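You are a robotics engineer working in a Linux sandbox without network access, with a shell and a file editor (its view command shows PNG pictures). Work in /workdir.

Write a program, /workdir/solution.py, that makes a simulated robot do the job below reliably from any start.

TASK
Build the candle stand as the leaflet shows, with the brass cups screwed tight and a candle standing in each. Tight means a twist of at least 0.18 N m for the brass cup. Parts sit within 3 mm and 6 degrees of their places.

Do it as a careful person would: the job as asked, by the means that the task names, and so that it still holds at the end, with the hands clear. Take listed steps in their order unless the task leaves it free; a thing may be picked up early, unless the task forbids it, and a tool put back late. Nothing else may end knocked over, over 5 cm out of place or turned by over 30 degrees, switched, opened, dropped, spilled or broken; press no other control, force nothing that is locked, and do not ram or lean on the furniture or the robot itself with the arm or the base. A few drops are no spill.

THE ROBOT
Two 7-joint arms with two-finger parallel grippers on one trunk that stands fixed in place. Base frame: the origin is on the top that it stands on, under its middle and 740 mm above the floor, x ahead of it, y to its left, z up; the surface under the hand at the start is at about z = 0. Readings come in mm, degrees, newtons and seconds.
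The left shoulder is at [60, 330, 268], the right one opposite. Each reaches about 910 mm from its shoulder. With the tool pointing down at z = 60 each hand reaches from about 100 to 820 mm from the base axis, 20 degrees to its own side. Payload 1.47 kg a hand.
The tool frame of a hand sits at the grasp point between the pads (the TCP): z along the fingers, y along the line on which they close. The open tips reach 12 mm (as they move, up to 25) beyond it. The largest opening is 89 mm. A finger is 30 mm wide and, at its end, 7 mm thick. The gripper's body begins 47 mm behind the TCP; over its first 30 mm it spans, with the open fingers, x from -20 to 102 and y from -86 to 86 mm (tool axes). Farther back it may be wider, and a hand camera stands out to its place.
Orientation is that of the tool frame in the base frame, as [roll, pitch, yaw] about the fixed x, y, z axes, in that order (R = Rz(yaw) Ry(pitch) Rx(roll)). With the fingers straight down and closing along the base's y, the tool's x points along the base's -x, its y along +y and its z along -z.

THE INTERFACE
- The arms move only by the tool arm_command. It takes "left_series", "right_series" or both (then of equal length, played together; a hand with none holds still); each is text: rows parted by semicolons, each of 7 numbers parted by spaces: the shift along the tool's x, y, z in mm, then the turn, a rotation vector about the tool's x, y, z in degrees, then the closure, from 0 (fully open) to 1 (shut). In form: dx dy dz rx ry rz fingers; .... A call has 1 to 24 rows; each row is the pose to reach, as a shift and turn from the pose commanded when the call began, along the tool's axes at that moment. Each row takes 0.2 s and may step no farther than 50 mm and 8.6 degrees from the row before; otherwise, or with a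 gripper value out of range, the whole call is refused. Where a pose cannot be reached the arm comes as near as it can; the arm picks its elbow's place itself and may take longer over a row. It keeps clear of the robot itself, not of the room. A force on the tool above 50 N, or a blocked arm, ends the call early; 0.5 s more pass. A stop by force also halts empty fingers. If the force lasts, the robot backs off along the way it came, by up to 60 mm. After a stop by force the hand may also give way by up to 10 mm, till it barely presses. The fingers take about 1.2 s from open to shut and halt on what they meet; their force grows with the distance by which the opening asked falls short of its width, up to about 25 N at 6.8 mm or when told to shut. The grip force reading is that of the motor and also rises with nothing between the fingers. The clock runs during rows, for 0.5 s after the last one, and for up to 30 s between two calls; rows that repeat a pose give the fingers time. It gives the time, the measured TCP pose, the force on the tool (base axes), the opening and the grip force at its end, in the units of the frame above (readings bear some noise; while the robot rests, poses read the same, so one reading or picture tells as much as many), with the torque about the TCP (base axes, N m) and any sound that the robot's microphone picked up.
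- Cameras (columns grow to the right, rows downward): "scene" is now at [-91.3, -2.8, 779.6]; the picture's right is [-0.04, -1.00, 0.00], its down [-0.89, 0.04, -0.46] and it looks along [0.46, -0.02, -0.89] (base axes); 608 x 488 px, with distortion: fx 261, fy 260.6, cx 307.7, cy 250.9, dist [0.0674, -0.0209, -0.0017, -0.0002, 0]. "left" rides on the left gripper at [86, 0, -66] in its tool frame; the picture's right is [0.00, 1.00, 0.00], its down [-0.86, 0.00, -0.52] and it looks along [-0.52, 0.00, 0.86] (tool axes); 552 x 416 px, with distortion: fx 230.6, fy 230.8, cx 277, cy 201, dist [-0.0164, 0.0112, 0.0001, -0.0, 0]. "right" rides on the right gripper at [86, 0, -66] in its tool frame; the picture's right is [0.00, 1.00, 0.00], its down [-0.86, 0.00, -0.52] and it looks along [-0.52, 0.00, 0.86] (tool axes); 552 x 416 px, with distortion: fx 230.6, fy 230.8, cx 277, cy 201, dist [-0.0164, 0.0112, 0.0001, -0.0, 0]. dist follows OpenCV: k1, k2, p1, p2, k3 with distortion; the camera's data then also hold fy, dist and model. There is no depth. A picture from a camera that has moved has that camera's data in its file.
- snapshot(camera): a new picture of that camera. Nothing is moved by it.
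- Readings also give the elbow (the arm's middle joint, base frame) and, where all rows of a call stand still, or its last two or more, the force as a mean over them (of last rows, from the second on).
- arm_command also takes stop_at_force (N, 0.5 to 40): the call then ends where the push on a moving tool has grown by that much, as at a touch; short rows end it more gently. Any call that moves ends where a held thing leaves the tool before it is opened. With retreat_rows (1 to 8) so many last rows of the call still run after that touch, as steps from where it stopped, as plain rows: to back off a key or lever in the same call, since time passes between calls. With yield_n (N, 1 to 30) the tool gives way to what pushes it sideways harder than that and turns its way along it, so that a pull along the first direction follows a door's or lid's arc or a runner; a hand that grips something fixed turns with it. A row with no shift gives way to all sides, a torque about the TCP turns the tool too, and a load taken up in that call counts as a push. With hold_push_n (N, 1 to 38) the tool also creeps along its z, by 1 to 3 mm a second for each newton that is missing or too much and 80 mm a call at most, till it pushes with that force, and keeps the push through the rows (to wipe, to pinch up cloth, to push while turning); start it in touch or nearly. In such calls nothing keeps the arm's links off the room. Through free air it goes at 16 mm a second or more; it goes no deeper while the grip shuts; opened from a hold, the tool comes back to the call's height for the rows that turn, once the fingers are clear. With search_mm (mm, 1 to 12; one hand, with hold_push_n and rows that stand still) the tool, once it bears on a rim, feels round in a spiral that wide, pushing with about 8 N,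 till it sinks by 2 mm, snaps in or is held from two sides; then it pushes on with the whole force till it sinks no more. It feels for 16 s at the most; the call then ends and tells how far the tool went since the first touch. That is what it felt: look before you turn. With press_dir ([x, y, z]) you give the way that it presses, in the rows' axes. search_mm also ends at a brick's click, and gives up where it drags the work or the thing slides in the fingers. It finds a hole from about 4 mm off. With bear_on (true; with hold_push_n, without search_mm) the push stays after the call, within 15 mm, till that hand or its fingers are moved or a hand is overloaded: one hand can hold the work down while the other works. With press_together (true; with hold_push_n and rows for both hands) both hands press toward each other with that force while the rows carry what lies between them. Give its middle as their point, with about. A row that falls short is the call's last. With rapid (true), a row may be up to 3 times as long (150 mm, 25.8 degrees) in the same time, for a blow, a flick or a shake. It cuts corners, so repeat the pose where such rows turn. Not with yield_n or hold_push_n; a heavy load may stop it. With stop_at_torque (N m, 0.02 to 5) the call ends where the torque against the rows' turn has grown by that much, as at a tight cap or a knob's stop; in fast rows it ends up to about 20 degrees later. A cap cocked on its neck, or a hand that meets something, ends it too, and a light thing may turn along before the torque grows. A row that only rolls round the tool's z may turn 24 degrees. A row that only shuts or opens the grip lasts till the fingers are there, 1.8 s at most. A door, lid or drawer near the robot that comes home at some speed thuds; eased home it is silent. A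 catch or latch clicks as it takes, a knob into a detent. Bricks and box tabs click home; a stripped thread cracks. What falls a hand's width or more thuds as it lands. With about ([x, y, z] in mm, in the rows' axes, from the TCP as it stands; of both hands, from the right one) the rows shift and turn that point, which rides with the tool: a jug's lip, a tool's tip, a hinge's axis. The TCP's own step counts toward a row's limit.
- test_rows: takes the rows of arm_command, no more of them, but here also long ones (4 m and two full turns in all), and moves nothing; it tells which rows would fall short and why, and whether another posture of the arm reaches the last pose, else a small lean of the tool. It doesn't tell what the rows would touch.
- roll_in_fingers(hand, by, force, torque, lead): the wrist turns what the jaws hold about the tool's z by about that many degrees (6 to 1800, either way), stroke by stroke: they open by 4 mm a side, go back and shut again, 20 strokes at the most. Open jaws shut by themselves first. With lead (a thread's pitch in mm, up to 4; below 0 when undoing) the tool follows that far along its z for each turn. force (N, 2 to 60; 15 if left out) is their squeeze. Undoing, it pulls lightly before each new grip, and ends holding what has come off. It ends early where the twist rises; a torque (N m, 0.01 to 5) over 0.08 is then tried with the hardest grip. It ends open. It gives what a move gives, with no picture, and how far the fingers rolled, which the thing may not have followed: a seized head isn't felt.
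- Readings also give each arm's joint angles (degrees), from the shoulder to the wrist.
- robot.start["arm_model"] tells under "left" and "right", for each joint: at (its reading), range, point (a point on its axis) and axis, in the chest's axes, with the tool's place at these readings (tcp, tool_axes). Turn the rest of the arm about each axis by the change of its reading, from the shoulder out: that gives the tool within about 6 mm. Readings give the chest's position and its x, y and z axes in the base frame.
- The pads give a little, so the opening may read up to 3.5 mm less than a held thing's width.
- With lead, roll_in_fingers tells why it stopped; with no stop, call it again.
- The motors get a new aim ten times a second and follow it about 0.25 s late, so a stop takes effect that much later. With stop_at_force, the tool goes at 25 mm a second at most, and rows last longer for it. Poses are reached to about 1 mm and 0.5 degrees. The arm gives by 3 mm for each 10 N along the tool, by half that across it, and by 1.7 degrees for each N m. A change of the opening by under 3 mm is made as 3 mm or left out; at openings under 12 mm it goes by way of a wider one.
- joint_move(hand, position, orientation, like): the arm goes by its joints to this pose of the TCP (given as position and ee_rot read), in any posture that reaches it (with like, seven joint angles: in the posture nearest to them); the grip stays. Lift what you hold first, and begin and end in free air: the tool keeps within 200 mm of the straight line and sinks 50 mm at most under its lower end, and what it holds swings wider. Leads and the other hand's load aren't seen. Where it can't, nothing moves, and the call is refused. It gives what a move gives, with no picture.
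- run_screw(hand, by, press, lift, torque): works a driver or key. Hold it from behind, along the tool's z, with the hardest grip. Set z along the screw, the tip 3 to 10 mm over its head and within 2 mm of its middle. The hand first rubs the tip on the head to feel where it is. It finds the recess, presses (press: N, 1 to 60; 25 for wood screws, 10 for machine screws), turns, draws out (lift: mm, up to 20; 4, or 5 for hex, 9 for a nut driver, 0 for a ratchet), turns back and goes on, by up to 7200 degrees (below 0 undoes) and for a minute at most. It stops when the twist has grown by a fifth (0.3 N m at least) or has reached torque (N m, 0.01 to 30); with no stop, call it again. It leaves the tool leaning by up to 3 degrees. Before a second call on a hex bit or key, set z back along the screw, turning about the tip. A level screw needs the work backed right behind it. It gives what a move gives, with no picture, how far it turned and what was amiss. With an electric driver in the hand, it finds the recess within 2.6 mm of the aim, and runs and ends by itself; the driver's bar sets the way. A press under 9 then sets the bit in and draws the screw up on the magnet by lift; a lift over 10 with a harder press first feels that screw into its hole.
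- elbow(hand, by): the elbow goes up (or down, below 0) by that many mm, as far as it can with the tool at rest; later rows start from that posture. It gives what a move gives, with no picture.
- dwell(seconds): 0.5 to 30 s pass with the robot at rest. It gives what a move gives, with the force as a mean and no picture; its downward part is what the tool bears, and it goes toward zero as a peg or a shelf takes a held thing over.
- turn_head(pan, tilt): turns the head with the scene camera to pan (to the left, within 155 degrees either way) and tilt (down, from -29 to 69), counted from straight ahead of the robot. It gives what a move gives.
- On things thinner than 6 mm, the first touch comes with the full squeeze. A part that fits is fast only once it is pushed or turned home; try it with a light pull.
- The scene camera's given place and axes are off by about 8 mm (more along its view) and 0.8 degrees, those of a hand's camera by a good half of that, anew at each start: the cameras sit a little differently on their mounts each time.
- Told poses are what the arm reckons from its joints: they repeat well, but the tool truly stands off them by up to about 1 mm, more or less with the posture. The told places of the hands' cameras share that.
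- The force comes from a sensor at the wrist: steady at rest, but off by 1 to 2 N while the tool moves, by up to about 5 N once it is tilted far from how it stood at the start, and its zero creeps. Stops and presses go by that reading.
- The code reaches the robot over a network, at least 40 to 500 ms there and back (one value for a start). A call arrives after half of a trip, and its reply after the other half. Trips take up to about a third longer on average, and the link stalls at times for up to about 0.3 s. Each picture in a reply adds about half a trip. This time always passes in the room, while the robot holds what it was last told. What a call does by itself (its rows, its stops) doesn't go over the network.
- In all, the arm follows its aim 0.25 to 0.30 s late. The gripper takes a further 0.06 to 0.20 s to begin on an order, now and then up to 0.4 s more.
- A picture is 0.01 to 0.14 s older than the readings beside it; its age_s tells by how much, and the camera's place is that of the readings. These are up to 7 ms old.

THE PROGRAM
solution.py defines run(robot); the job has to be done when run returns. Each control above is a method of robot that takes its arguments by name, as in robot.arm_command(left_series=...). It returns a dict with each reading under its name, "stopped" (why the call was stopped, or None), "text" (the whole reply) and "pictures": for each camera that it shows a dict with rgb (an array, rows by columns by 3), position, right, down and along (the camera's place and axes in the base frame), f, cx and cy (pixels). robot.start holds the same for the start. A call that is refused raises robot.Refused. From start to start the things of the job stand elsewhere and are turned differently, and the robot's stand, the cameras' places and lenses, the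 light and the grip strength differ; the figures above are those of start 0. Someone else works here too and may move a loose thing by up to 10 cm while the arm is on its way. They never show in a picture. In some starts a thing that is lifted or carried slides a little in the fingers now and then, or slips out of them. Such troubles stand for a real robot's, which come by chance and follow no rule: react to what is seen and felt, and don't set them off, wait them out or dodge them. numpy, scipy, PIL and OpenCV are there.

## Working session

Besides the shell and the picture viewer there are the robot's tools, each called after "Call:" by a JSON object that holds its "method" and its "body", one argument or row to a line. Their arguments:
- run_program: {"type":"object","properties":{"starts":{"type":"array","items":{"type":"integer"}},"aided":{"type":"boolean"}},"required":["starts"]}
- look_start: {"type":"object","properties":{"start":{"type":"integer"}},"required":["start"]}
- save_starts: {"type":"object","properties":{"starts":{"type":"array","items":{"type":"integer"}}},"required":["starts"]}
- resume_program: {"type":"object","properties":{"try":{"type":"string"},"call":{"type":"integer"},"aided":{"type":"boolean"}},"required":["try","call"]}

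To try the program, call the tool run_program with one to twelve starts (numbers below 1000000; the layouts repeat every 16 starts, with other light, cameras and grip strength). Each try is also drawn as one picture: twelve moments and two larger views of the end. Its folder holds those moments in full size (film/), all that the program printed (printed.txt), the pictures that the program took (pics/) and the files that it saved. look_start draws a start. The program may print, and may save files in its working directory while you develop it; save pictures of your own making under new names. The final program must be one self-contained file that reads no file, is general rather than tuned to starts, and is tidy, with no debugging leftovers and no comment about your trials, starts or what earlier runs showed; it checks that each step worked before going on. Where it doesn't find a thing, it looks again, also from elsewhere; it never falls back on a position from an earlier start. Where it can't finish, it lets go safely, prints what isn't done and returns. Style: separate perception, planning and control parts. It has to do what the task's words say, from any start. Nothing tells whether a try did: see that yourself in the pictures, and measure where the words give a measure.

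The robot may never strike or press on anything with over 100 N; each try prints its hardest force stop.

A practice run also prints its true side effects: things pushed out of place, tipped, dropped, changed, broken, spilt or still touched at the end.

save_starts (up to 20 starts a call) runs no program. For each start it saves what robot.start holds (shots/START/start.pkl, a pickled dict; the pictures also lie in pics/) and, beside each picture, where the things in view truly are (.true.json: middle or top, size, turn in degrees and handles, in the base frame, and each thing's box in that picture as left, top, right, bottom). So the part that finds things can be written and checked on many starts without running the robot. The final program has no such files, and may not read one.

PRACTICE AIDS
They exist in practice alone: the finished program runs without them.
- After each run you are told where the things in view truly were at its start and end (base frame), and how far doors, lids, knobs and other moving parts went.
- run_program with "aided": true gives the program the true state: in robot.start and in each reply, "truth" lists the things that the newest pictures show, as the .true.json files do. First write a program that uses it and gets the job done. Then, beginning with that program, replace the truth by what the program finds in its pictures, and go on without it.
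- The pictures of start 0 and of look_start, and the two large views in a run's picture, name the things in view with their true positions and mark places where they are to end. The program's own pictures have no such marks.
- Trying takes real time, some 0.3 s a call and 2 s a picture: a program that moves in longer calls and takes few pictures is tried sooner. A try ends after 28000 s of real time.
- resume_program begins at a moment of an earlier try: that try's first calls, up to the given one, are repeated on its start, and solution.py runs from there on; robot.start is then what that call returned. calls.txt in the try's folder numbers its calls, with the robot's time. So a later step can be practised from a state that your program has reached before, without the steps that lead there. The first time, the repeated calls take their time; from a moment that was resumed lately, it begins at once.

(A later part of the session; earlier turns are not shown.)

```bash
cd /workdir; cat src/a_common.py src/d_world.py src/f_control.py
```

```text
"""Builds the candle stand: beads threaded on three rods, brass cups screwed on, candles set in.

Lengths are in mm and angles in degrees, in the robot's base frame unless said otherwise.
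"""
import copy
import itertools
from dataclasses import dataclass, field

import cv2
import numpy as np
from scipy.optimize import least_squares
from scipy.sparse.csgraph import dijkstra
from scipy.spatial.distance import cdist
from scipy.spatial.transform import Rotation

# ======================================================================================
# Geometry
# ======================================================================================

X, Y, Z = np.eye(3)


def unit(v):
    return v / max(np.linalg.norm(v), 1e-9)


def turn(vector):
    """Rotation matrix of a rotation vector."""
    return cv2.Rodrigues(np.radians(np.asarray(vector, float)))[0]


def turn_vector(matrix):
    return Rotation.from_matrix(matrix).as_rotvec(degrees=True)


def angle_between(a, b):
    return float(np.degrees(np.arccos(np.clip(unit(a) @ unit(b), -1, 1))))


def swing(a, b):
    """The shortest rotation that takes direction a to direction b."""
    normal = np.cross(a, b)
    if np.linalg.norm(normal) < 1e-6:
        normal = np.cross(a, X if abs(a[0]) < 0.9 else Y)
    return turn(unit(normal) * angle_between(a, b))


def nearest_rotation(matrix):
    u, _, vt = np.linalg.svd(np.asarray(matrix, float))
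    return u @ vt


class Pose:
    """A frame: its origin p and its axes, the columns of R."""

    def __init__(self, p=(0, 0, 0), R=np.eye(3)):
        self.p = np.array(p, float)
        self.R = R

    def __matmul__(self, other):
        return Pose(self.apply(other.p), self.R @ other.R)

    def apply(self, points):
        return np.asarray(points, float) @ self.R.T + self.p

    def local(self, points):
        return (np.asarray(points, float) - self.p) @ self.R

    def inverse(self):
        return Pose(-self.p @ self.R, self.R.T)

    def shifted(self, by):
        return Pose(self.p + by, self.R)

    def nudged(self, step):
        """Shifted by step[:3] and turned about its own origin by step[3:]."""
        return Pose(self.p + step[:3], turn(step[3:]) @ self.R)

    @property
    def axis(self):
        return self.R[:, 2]

    @property
    def tilt(self):
        return angle_between(self.axis, Z)


def lathe(*profile):
    """Points on a turned body with this (radius, height) profile."""
    a = np.linspace(0, 2 * np.pi, 40, endpoint=False)
    return np.vstack([np.c_[r * np.cos(a), r * np.sin(a), np.full(len(a), z)] for r, z in profile])


def block(xs, ys, zs):
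    return np.array(list(itertools.product(xs, ys, zs)), float)


# ======================================================================================
# The kit
# ======================================================================================

@dataclass
class Shape:
    """A body made of convex pieces; a part lies about its middle, with its bore along z."""
    paint: str
    pieces: list            # point clouds
    height: float = 0.0
    radius: float = 0.0
    bore: tuple = None      # radius and height of the dark opening on top
    two_way: bool = False   # either end may be up

    def __post_init__(self):
        self.cloud = np.vstack(self.pieces)

    def moved(self, by):
        return Shape(self.paint, [piece + by for piece in self.pieces])


SHAPES = {
    'knob': Shape('pine', [lathe((11, -17), (17.3, -13.5), (18.2, -8.5), (16.5, -3.5), (10, 1)),
                           lathe((10, 1), (8.7, 6.5)), lathe((8.7, 6.5), (11.7, 12.5), (11.6, 15.3), (8.5, 17))],
                  34, 18, (4.6, 15.6)),
    'ball': Shape('grey', [lathe((7, -18), (15.2, -13), (18.9, -6.5), (20, 0), (18.9, 6.5), (15.2, 13), (7, 18))],
                  36, 20, (4.55, 17.1), True),
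    'disc': Shape('grey', [lathe((17, -10), (23.2, -5.2), (24, 0), (23.2, 5.2), (17, 10))], 20, 24, (4.55, 9.1), True),
    'cup': Shape('brass', [lathe((8.7, -18), (8.7, -8)), lathe((12, -8), (19.8, -4.7), (19.8, -3.7)),
                           lathe((13.4, -5), (13.4, 15), (14.5, 16.6))], 36, 20, (12.25, 16.6)),
    'candle': Shape('red', [lathe((11, -55), (11, 38), (8.3, 50), (2.5, 56))], 110, 11),
}
BEADS = ('knob', 'ball', 'disc')
BOARD_TOP = 9.0
RACK_TOP, RACK_DEPTH = 29.0, 16.0
CUP_DEPTH = 20.0
THREAD_PITCH = 1.25

# The stand's frame lies in the middle of the base's top face, with x along the row of rods.
BASE_LENGTH, BASE_WIDTH, BASE_HEIGHT = 300.0, 85.0, 28.0
ROD_SPOTS = (-100.0, 0.0, 100.0)
ROD_LENGTHS = (79.0, 119.0, 79.0)
BASE = Shape('dark', [np.vstack([block((-147.5, 147.5), (-40, 40), (0, -28)),
                                 block((-150, 150), (-40, 40), (-2.5, -25.5)),
                                 block((-147.5, 147.5), (-42.5, 42.5), (-2.5, -25.5))])])


@dataclass(frozen=True)
class Seat:
    """A part's place on the stand: its rod, and how high its lower end stands over the base."""
    kind: str
    rod: int
    foot: float

    @property
    def head(self):
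        return self.foot + SHAPES[self.kind].height

    @property
    def middle(self):
        return np.array([ROD_SPOTS[self.rod], 0.0, (self.foot + self.head) / 2])

    @property
    def entry(self):
        """How far above this place the part first meets its rod, or a candle its cup."""
        return CUP_DEPTH if self.kind == 'candle' else ROD_LENGTHS[self.rod] - self.foot

    def __str__(self):
        return f"{self.kind} on the {'middle' if self.rod == 1 else 'outer'} rod"


def leaflet_seats():
    """The places of all parts, in the leaflet's order; within a step the outer rods come first."""
    steps = [('knob', 0), ('knob', 2), ('knob', 1), ('ball', 0), ('ball', 2), ('disc', 1), ('ball', 1), ('disc', 1),
             ('cup', 0), ('cup', 2), ('cup', 1), ('candle', 0), ('candle', 2), ('candle', 1)]
    seats, tops = [], [0.0, 0.0, 0.0]
    for kind, rod in steps:
        seats.append(Seat(kind, rod, tops[rod] - CUP_DEPTH * (kind == 'candle')))
        tops[rod] = seats[-1].head
    return seats


def in_front(clouds, view, subject):
    """Those of some upright things that stand nearer to a camera than a subject's place; all if there is none."""
    def away(point):
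        return np.linalg.norm((point - view.camera.p)[:2])

    return [cloud for cloud in clouds if subject is None or away(cloud.mean(0)) < away(subject)]


@dataclass
class Shot:
    """A picture from a hand's camera, with that hand's pose and opening, and clouds that cover what it holds."""
    picture: dict
    tool: Pose
    opening: float
    load: list = field(default_factory=list)


class Camera:
    """A hand's camera: how it sits off its told place, and how it shows colours."""

    def __init__(self):
        self.mount, self.tint, self.slack = np.zeros(6), None, 6.0

    def develop(self, shot, subject=None):
        """A view that is blind to the robot, or only to what of it stands in front of a subject's place."""
        view = View(shot.picture, self.mount)
        hand = [shot.tool.apply(cloud) for cloud in hand_clouds(shot.opening, self.slack)]
        view = view.without(hand + shot.load + in_front(ROBOT_CLOUDS, view, subject))
        if self.tint is not None:
            classify(view, self.tint)
        return view

    def balance(self, shots):
        self.tint = board_tint([self.develop(shot) for shot in shots])

    def calibrate(self, shots, board):
        """Finds the mount with which upright parts, seen from several sides, keep their places."""
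        views = [self.develop(shot) for shot in shots]

        def level(xy):
            return board.inside(xy) > -250 and abs(board.inside(xy)) > 25

        marks = distinct([s for view in views for s in find_parts([view], board, level, SMALL_KINDS, examine_upright)
                          if s.quality > 0.7])
        guess = np.array([board.resting(SHAPES[mark.kind], mark.pose.p).p for mark in marks])
        places = guess
        for reach in (12, 0):
            sights = [(view, k, pixel) for view in views for k, mark in enumerate(marks)
                      for pixel in centre_pixel(view, SHAPES[mark.kind], Pose(places[k]), reach)]
            if len(sights) < len(marks) + 4:
                return False
            self.mount, places = adjust_mount(sights, guess)
            for view in views:
                view.remount(self.mount)
        self.slack = 1.5
        return True


SMALL_KINDS = BEADS + ('cup',)


def centre_pixel(view, shape, pose, reach):
    """Where a view shows the middle of an upright part near this pose: one pixel, or none."""
    whole = view.camera.local(pose.p)[2] > 50 and view.shows(view.project(pose.apply(shape.cloud))).all()
    if not whole or view.ray(view.project(pose.p))[2] > -0.55:
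        return []
    pose, support = fit([(view, shape)], centred(view, shape, pose, reach)[0] if reach else pose, leeway(10, 0, 0))
    return [view.project(pose.p)] if support > 0.6 else []


def adjust_mount(sights, guess):
    """The mount and the places that best explain some sights, each a view, a place's index and a pixel."""
    def misses(values):
        mount, places = Pose().nudged(values[:6]), values[6:].reshape(-1, 3)
        pixels = [(view.project(places[k], view.told @ mount) - pixel) / 0.3 for view, k, pixel in sights]
        return np.concatenate(pixels + [values[:3] / 5, values[3:6], ((places - guess) / (50, 50, 0.3)).ravel()])

    rough = least_squares(misses, np.r_[np.zeros(6), guess.ravel()], loss='soft_l1')
    values = least_squares(misses, rough.x, loss='cauchy', f_scale=1.5).x
    return values[:6], values[6:].reshape(-1, 3)


def clouds_of(kind, pose):
    return [pose.apply(piece) for piece in SHAPES[kind].pieces]


class World:
    """What is known of the table: the room, the stand with what is seated on it, and the loose parts."""

    def __init__(self):
        self.board = self.room = self.stand = self.rack = None
        self.seats = leaflet_seats()
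        self.seated = []
        self.rider = None       # how far above its seat the next part is, if it is on its rod but not done with
        self.in_hand = False    # whether the next part is being carried
        self.loose = []
        self.doubtful = []      # places where a close look did not find what a far one had shown

    @property
    def next_seat(self):
        return next((seat for seat in self.seats if seat not in self.seated), None)

    def needed(self, kind):
        """How many parts of a kind must still lie loose."""
        under_way = self.next_seat if self.in_hand or self.rider is not None else None
        return sum(seat.kind == kind for seat in self.seats if seat not in self.seated and seat != under_way)

    def seat_next(self):
        self.seated.append(self.next_seat)
        self.rider = None

    def seat_pose(self, seat):
        return self.stand @ Pose(seat.middle)

    def on_stand(self, stand):
        """The seats whose parts are on the stand, each with that part's pose."""
        found = [(seat, stand @ Pose(seat.middle)) for seat in self.seated]
        if self.rider is not None:
            found.append((self.next_seat, stand @ Pose(self.next_seat.middle + Z * self.rider)))
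        return found

    def seated_clouds(self, stand):
        return [cloud for seat, pose in self.on_stand(stand) for cloud in clouds_of(seat.kind, pose)]

    def rod_shapes(self, rod):
        """What shows best of a rod, in the stand's frame: its topmost part and its bare end."""
        stack = [(seat.kind, pose.p) for seat, pose in self.on_stand(Pose()) if seat.rod == rod]
        shapes = [SHAPES[kind].moved(middle) for kind, middle in stack[-1:]]
        foot = 3 + max((shape.cloud[:, 2].max() for shape in shapes), default=0)
        return shapes + ([rod_shape(rod, foot)] if foot < ROD_LENGTHS[rod] - 12 else [])

    def stand_targets(self, views, pose):
        covered = self.seated_clouds(pose)
        return ([base_target(view.without(covered), pose) for view in views] +
                [(view, shape) for view in views for rod in range(3) for shape in self.rod_shapes(rod)])

    def find_stand(self, views):
        """Looks for the stand anywhere; tells whether it was found."""
        starts = [pose for pose in (rough_base(views), self.stand) if pose]
        fits = [fit(self.stand_targets(views, pose), pose, leeway(20, 5, 5, 8), reaches=(6, 5, 4, 3, 3, 2, 2, 1.5, 1.5))
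                for pose in starts]
        pose, support = max(fits, key=lambda f: f[1], default=(None, 0.0))
        log('find_stand', [round(f[1], 2) for f in fits], pose and pose.p, pose and round(pose.tilt, 1))  #DEV
        if support < 0.5:
            return False
        if pose.R[:, 0] @ (self.stand.R[:, 0] if self.stand else Y) < 0:
            pose = pose @ Pose(R=turn(Z * 180))
        if pose.tilt < 1.2:
            ground = BOARD_TOP if pose.p[2] - BASE_HEIGHT > BOARD_TOP / 2 - 1 else 0.0
            pose = Pose([*pose.p[:2], ground + BASE_HEIGHT], swing(pose.axis, Z) @ pose.R)
        self.stand = pose
        return True

    def track_stand(self, views, rod):
        """Refits the stand near where it was, best at this rod; tells whether the views bear that out."""
        pose, support = fit(self.stand_targets(views, self.stand), self.stand, leeway(3, 0, 0, 1.5),
                            reaches=(6, 4, 3, 2, 1.5, 1.5))
        targets = [(view, shape) for view in views for shape in self.rod_shapes(rod)]
        there, rod_support = fit(targets, pose, leeway(0.3, 0, 0), reaches=(2, 1.5, 1.5))
        log('track', pose.p - self.stand.p, there.p - pose.p, 'sup %.2f %.2f' % (support, rod_support), 'rod', there.apply(X * ROD_SPOTS[rod]))  #DEV
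        if support < 0.45:
            return False
        self.stand = there if rod_support > 0.4 else pose
        return True

    def height_on_rod(self, views, seat):
        """How far above this seat the views show a part on its rod, or None if they show none."""
        shape, home = SHAPES[seat.kind], self.seat_pose(seat)
        others = [cloud for other, pose in self.on_stand(self.stand) if other.rod != seat.rod
                  for cloud in clouds_of(other.kind, pose)]
        views = [view.without(in_front(others, view, home.p)) for view in views]
        views = [view for view in views if view.shows(view.project(home.apply(shape.cloud))).mean() > 0.4]
        targets = [(view, shape) for view in sorted(views, key=lambda view: -view.scale(home.p))[:3]]
        slide = np.c_[leeway(0.15, 0, 0), np.r_[home.axis * 3, 0, 0, 0]]
        best, height = 0.5, None
        for start in np.arange(0, seat.entry, 4.0) if targets else ():
            pose, quality = rated_fit(targets, home.shifted(home.axis * start), slide)
            if start == 0: log('rod-check', seat, 'q %.2f h %.1f' % (quality, (pose.p - home.p) @ home.axis))  #DEV
            if quality > best:
                best, height = quality, float((pose.p - home.p) @ home.axis)
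            if best > 0.7:
                break
        log('  best q %.2f' % best, height)  #DEV
        return height if height is None or height > -3 else None

    def open_ground(self, xy):
        """Whether a loose part can lie at this place."""
        room, (x, y) = self.room, xy[:2]
        on_leaflet = x > room.leaflet[0] and room.leaflet[1] < y < room.leaflet[2]
        on_stand = (np.abs(self.stand.local([x, y, self.stand.p[2]])[:2]) < (BASE_LENGTH / 2, BASE_WIDTH / 2)).all()
        return -90 < x < room.far and room.right < y < room.left and not on_leaflet and not on_stand

    def clear_of_stand(self, view, subject=None):
        """A view that is blind to the stacks on the stand, or only to those in front of a subject's place."""
        return view.without(in_front(self.seated_clouds(self.stand), view, subject))

    def find_loose(self, views):
        """Lists the loose parts anew, from views of the whole table."""
        views = [self.clear_of_stand(view) for view in views]
        standing = [s for s in standing_candles(views) if self.open_ground(s.pose.p)]
        if len(standing) > 1 and (self.rack is None or len(standing) == 3):
            self.rack = rectangle(np.float32([s.pose.p[:2] for s in standing]), RACK_TOP)[0]
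        views = [view.without([c for s in standing for c in clouds_of('candle', s.pose)]) for view in views]
        found = standing + lying_candles(views, self.board) + find_parts(views, self.board, self.open_ground, SMALL_KINDS)
        for s in found:
            s.quality -= 0.15 * sum(np.linalg.norm(s.pose.p - place) < 8 for place in self.doubtful)
        self.loose = []
        for kind in SHAPES:
            ranked = distinct([s for s in found if s.kind == kind and self.open_ground(s.pose.p)])
            self.loose += [s for k, s in enumerate(ranked) if k < self.needed(kind) or s.quality > 0.72]

    def forget(self, part):
        self.doubtful.append(part.pose.p)
        self.loose = [s for s in self.loose if s is not part]

    def missing(self):
        return [kind for kind in SHAPES if sum(s.kind == kind for s in self.loose) < self.needed(kind)]

    def refit(self, view, part):
        """Fits a loose part to a close view; tells whether it still lies as it was thought to."""
        view = self.clear_of_stand(view, part.pose.p)
        if part.kind == 'candle' and part.pose.tilt < 30:
            seen = examine_candle([view], part.pose)
        else:
            lean = 8 if part.pose.tilt > 0 or part.kind == 'ball' else 0
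            seen = appraise([view], part.kind, part.pose, leeway(5, 0.15, lean))
        axis = seen.pose.axis * (-1 if seen.pose.axis @ part.pose.axis < 0 else 1)
        log('refit', part.kind, seen.pose.p, seen.pose.p - part.pose.p, 'tilt %.0f/%.0f q %.2f' % (part.pose.tilt, seen.pose.tilt, seen.quality))  #DEV
        if seen.quality < 0.55 or np.linalg.norm(seen.pose.p - part.pose.p) > 6 or angle_between(axis, part.pose.axis) > 15:
            return False
        if part.pose.tilt == 0 and seen.pose.tilt < 7:
            axis = Z
        part.pose = Pose(seen.pose.p, swing(part.pose.axis, axis) @ part.pose.R)
        return True

    def notice(self, view):
        """Adds the parts that a view shows where none was known."""
        def unknown(xy):
            near = np.linalg.norm(xy - view.camera.p[:2]) < 1.3 * view.camera.p[2]
            return near and self.open_ground(xy) and all(np.linalg.norm(xy - s.pose.p[:2]) > 14 for s in self.loose)

        tall = [c for s in self.loose if s.kind == 'candle' for c in clouds_of(s.kind, s.pose)]
        for seen in find_parts([self.clear_of_stand(view).without(tall)], self.board, unknown, SMALL_KINDS):
            whole = view.shows(view.project(seen.pose.apply(SHAPES[seen.kind].cloud))).mean() > 0.8
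            if seen.quality > 0.65 and whole and unknown(seen.pose.p[:2]):
                log('noticed', seen.kind, seen.pose.p, 'tilt %.0f q %.2f' % (seen.pose.tilt, seen.quality))  #DEV
                self.loose = [s for s in self.loose if np.linalg.norm(s.pose.p - seen.pose.p) > 28] + [seen]


# ======================================================================================
# Control
# ======================================================================================

class Setback(Exception):
    """A step did not work out, so the job has to look again."""

    def __init__(self, reason, survey=False):
        super().__init__(reason)
        self.survey = survey


class Link:
    """The robot and its latest readings."""

    def __init__(self, robot):
        self.robot, self.readings = robot, robot.start

    def call(self, control, **arguments):
        """Runs a control; returns why it was stopped, or None."""
        self.readings = getattr(self.robot, control)(**arguments)
        log_call(self, control, arguments)  #DEV
        return self.readings['stopped']


class Hand:
    """The moves of one hand. Its aim is the pose last commanded, from which the rows of a call count."""

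    def __init__(self, link, side):
        self.link, self.side = link, side
        self.aim, self.closure = self.pose, 0.0

    def reading(self, name):
        return np.array(self.link.readings[f'{self.side}_{name}'], float)

    @property
    def pose(self):
        return Pose(self.reading('position'), Rotation.from_euler('xyz', self.reading('ee_rot'), degrees=True).as_matrix())

    @property
    def posture(self):
        return self.reading('joint angles')

    @property
    def opening(self):
        return float(self.reading('width'))

    def snapshot(self):
        reply = self.link.robot.snapshot(camera=self.side)
        log_shot(self, reply)  #DEV
        return Shot(reply['pictures'][self.side], self.pose, self.opening)

    def row_to(self, goal):
        return np.r_[self.aim.local(goal.p), turn_vector(self.aim.R.T @ goal.R)]

    def series(self, rows):
        text = '; '.join(' '.join(f'{value:.3f}' for value in (*row, self.closure)) for row in rows)
        return {f'{self.side}_series': text}

    def run(self, rows, **options):
        """Plays some rows; returns why they were stopped, or None."""
        stopped = self.link.call('arm_command', **self.series(rows), **options)
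        self.aim = self.aim @ Pose().nudged(rows[-1])
        if stopped or 'yield_n' in options or np.linalg.norm(self.aim.p - self.pose.p) > 8:
            self.aim = self.pose
        return stopped

    def can_reach(self, poses):
        reply = self.link.robot.test_rows(**self.series([self.row_to(pose) for pose in poses]))
        log('test', reply['text'][:200])  #DEV
        return f'{self.side} hand would fall short' not in reply

    def glide(self, goal, step=28.0, **options):
        """Goes straight toward a goal; returns why it was stopped, or None."""
        whole = self.row_to(goal)
        count = int(max(np.linalg.norm(whole[:3]) / step, np.linalg.norm(whole[3:]) / 7)) + 1
        for left in range(count, 0, -24):
            row = self.row_to(goal) / left
            stopped = self.run([row * k for k in range(1, min(left, 24) + 1)], **options)
            if stopped:
                return stopped
        return None

    def move(self, goal, **options):
        """Goes straight to a goal that nothing should keep it from."""
        stopped = self.glide(goal, **options)
        if stopped or np.linalg.norm(self.pose.p - goal.p) > 4:
            raise Setback(f'the {self.side} hand did not get through ({stopped})')

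    def swing(self, pose, posture):
        """Goes to a pose by the joints."""
        angles = Rotation.from_matrix(pose.R).as_euler('xyz', degrees=True)
        stopped = self.link.call('joint_move', hand=self.side, position=pose.p.tolist(), orientation=angles.tolist(),
                                 like=posture.tolist())
        self.aim = pose
        if stopped or np.linalg.norm(self.pose.p - pose.p) > 6:
            self.aim = self.pose
            raise Setback(f'the {self.side} arm did not get through ({stopped})')

    def open_to(self, opening):
        self.closure = float(np.clip(1 - opening / FULL_OPENING, 0, 1))
        self.run([np.zeros(6)])

    def shut(self):
        self.open_to(0.0)

    def stir(self, down, radius, rows):
        """Presses lightly down while the tool spirals out and back, so that a hole near by can take the part."""
        across, steps = swing(Z, -down), np.arange(1, rows + 1)
        reach = radius * np.minimum(1, steps / 3) * (steps < rows)
        shifts = np.c_[reach * np.cos(steps * np.pi / 4), reach * np.sin(steps * np.pi / 4), 0 * steps] @ across.T
        self.run(np.c_[shifts @ self.aim.R, np.zeros((rows, 3))], hold_push_n=3, yield_n=2,
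                 press_dir=(down @ self.aim.R).tolist())

    def roll(self, angle, sink, **options):
        """Rolls about the tool's z and goes along it; returns how far it rolled and why it was stopped, or None."""
        before, count = self.aim, int(np.ceil(abs(angle) / STROKE_STEP))
        stopped = self.run(np.outer(np.arange(1, count + 1) / count, (0, 0, sink, 0, 0, angle)), **options)
        if stopped:
            angle = np.sign(angle) * ((np.sign(angle) * turn_vector(before.R.T @ self.aim.R)[2] + 30) % 360 - 30)
        return angle, stopped

    def twist(self):
        """The torque about the tool's z."""
        return float(self.reading('torque') @ self.aim.axis)
```

```bash
cd /workdir; cat dev/hook.py; cat dev/lg.sh
```

```text
import time as _time, pickle as _pickle, traceback as _tb
np.set_printoptions(precision=1, suppress=True, linewidth=250)
_L = dict(f=None, job=None, n=2, t0=_time.time(), shots=[], calls=0, sb=[])
def log(*a):
    if _L['f'] is None: _L['f'] = open('log.txt', 'w', buffering=1)
    t = _L['job'].link.readings['clock'] if _L['job'] else 0
    if a[0] == 'SETBACK': _L['sb'].append('%.0f %s' % (t, str(a[1])[:60]))
    print('%.0f' % t, *a, file=_L['f'])
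def log_call(link, control, args):
    _L['calls'] += 1
    r = link.readings; side = args.get('hand') or [k for k in args if k.endswith('_series')][0].split('_')[0]
    extra = [l[:170] for l in r['text'].split('\n') if not l.startswith(('left_', 'right_', 'clock', 'chest', 'head', 'left joints', 'right joints', 'truth'))]
    opts = {k: v for k, v in args.items() if k not in ('hand', 'position', 'orientation', 'like', 'press_dir') and not k.endswith('_series')}
    log('  .', _L['calls'], control[:5], side[0], r[side + '_position'], 'w', r[side + '_width'], 'F', r[side + '_ft_force'], 'q', np.round(r[side + '_joint angles']).astype(int), opts or '', *extra)
def log_shot(hand, reply):
    _L['n'] += 1; _L['calls'] += 1
    job = _L['job']; ld = job.load
    truth = [(t['name'], t['centre'], t['yaw'], t['tilt']) for t in reply.get('truth', [])]
    pic = {k: v for k, v in reply['pictures'][hand.side].items() if k != 'rgb'}
    w = job.world
    _L['shots'].append(dict(n=_L['n'], side=hand.side, pic=pic, tool=(hand.pose.p, hand.pose.R), w=hand.opening, truth=truth,
        load=ld and (ld.kind, ld.grip.p, ld.grip.R), stand=w.stand and (w.stand.p, w.stand.R), seated=[w.seats.index(s) for s in w.seated],
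        loose=[(s.kind, s.pose.p, s.pose.R) for s in w.loose], clock=job.link.readings['clock'], rider=w.rider))
    near = [t for t in truth if np.linalg.norm(np.array(t[1][:2]) - hand.pose.p[:2]) < 40 or t[0].endswith('base')]
    log('  pic', _L['n'], hand.side[0], *['%s%s y%.0f T%s' % (t[0].split()[-1], [int(v) for v in t[1]], t[2], t[3]) for t in near])
    _dump()
def _dump():
    job = _L['job']; w = job.world
    _pickle.dump(dict(shots=_L['shots'], cams={s: (c.mount, c.tint) for s, c in job.cameras.items()},
        board=w.board and (w.board.pose.p, w.board.pose.R, w.board.half), room=w.room and (w.room.far, w.room.right, w.room.left, w.room.leaflet), rack=w.rack and (w.rack.p, w.rack.R)), open('shots.pkl', 'wb'))
def log_world(w):
    log('WORLD stand', w.stand.p, 'tilt %.1f' % w.stand.tilt, 'missing', w.missing(), *['%s%s T%.0f q%.2f' % (s.kind, s.pose.p.round().astype(int), s.pose.tilt, s.quality) for s in w.loose])
def log_begin(job):
    _L['job'] = job
def log_end(job):
    _dump()
    print('t %.0f wall %.0f cpu %.0f' % (job.link.readings['clock'], _time.time() - _L['t0'], _time.process_time()), *_L['sb'][:8], sep='|')
#!/bin/bash
# usage: lg.sh run_dir from to [all]
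f=/workdir/runs/$1/log.txt
awk -v a=$2 -v b=$3 '$1>=a && $1<=b' $f | { [ -z "$4" ] && grep -vE '^[0-9]+   \. |^[0-9]+ test' || cat; } | sed -E "s/  +/ /g; s/\[ /[/g; s/ \]/]/g; s/the force on the tool changed by as much as was asked.*/FORCE/; s/stopped in row/row/; s/ \((left|right) hand\)//; s/'//g; s/stop_at_//; s/the commanded pose.*//" | cut -c1-${W:-210}
```

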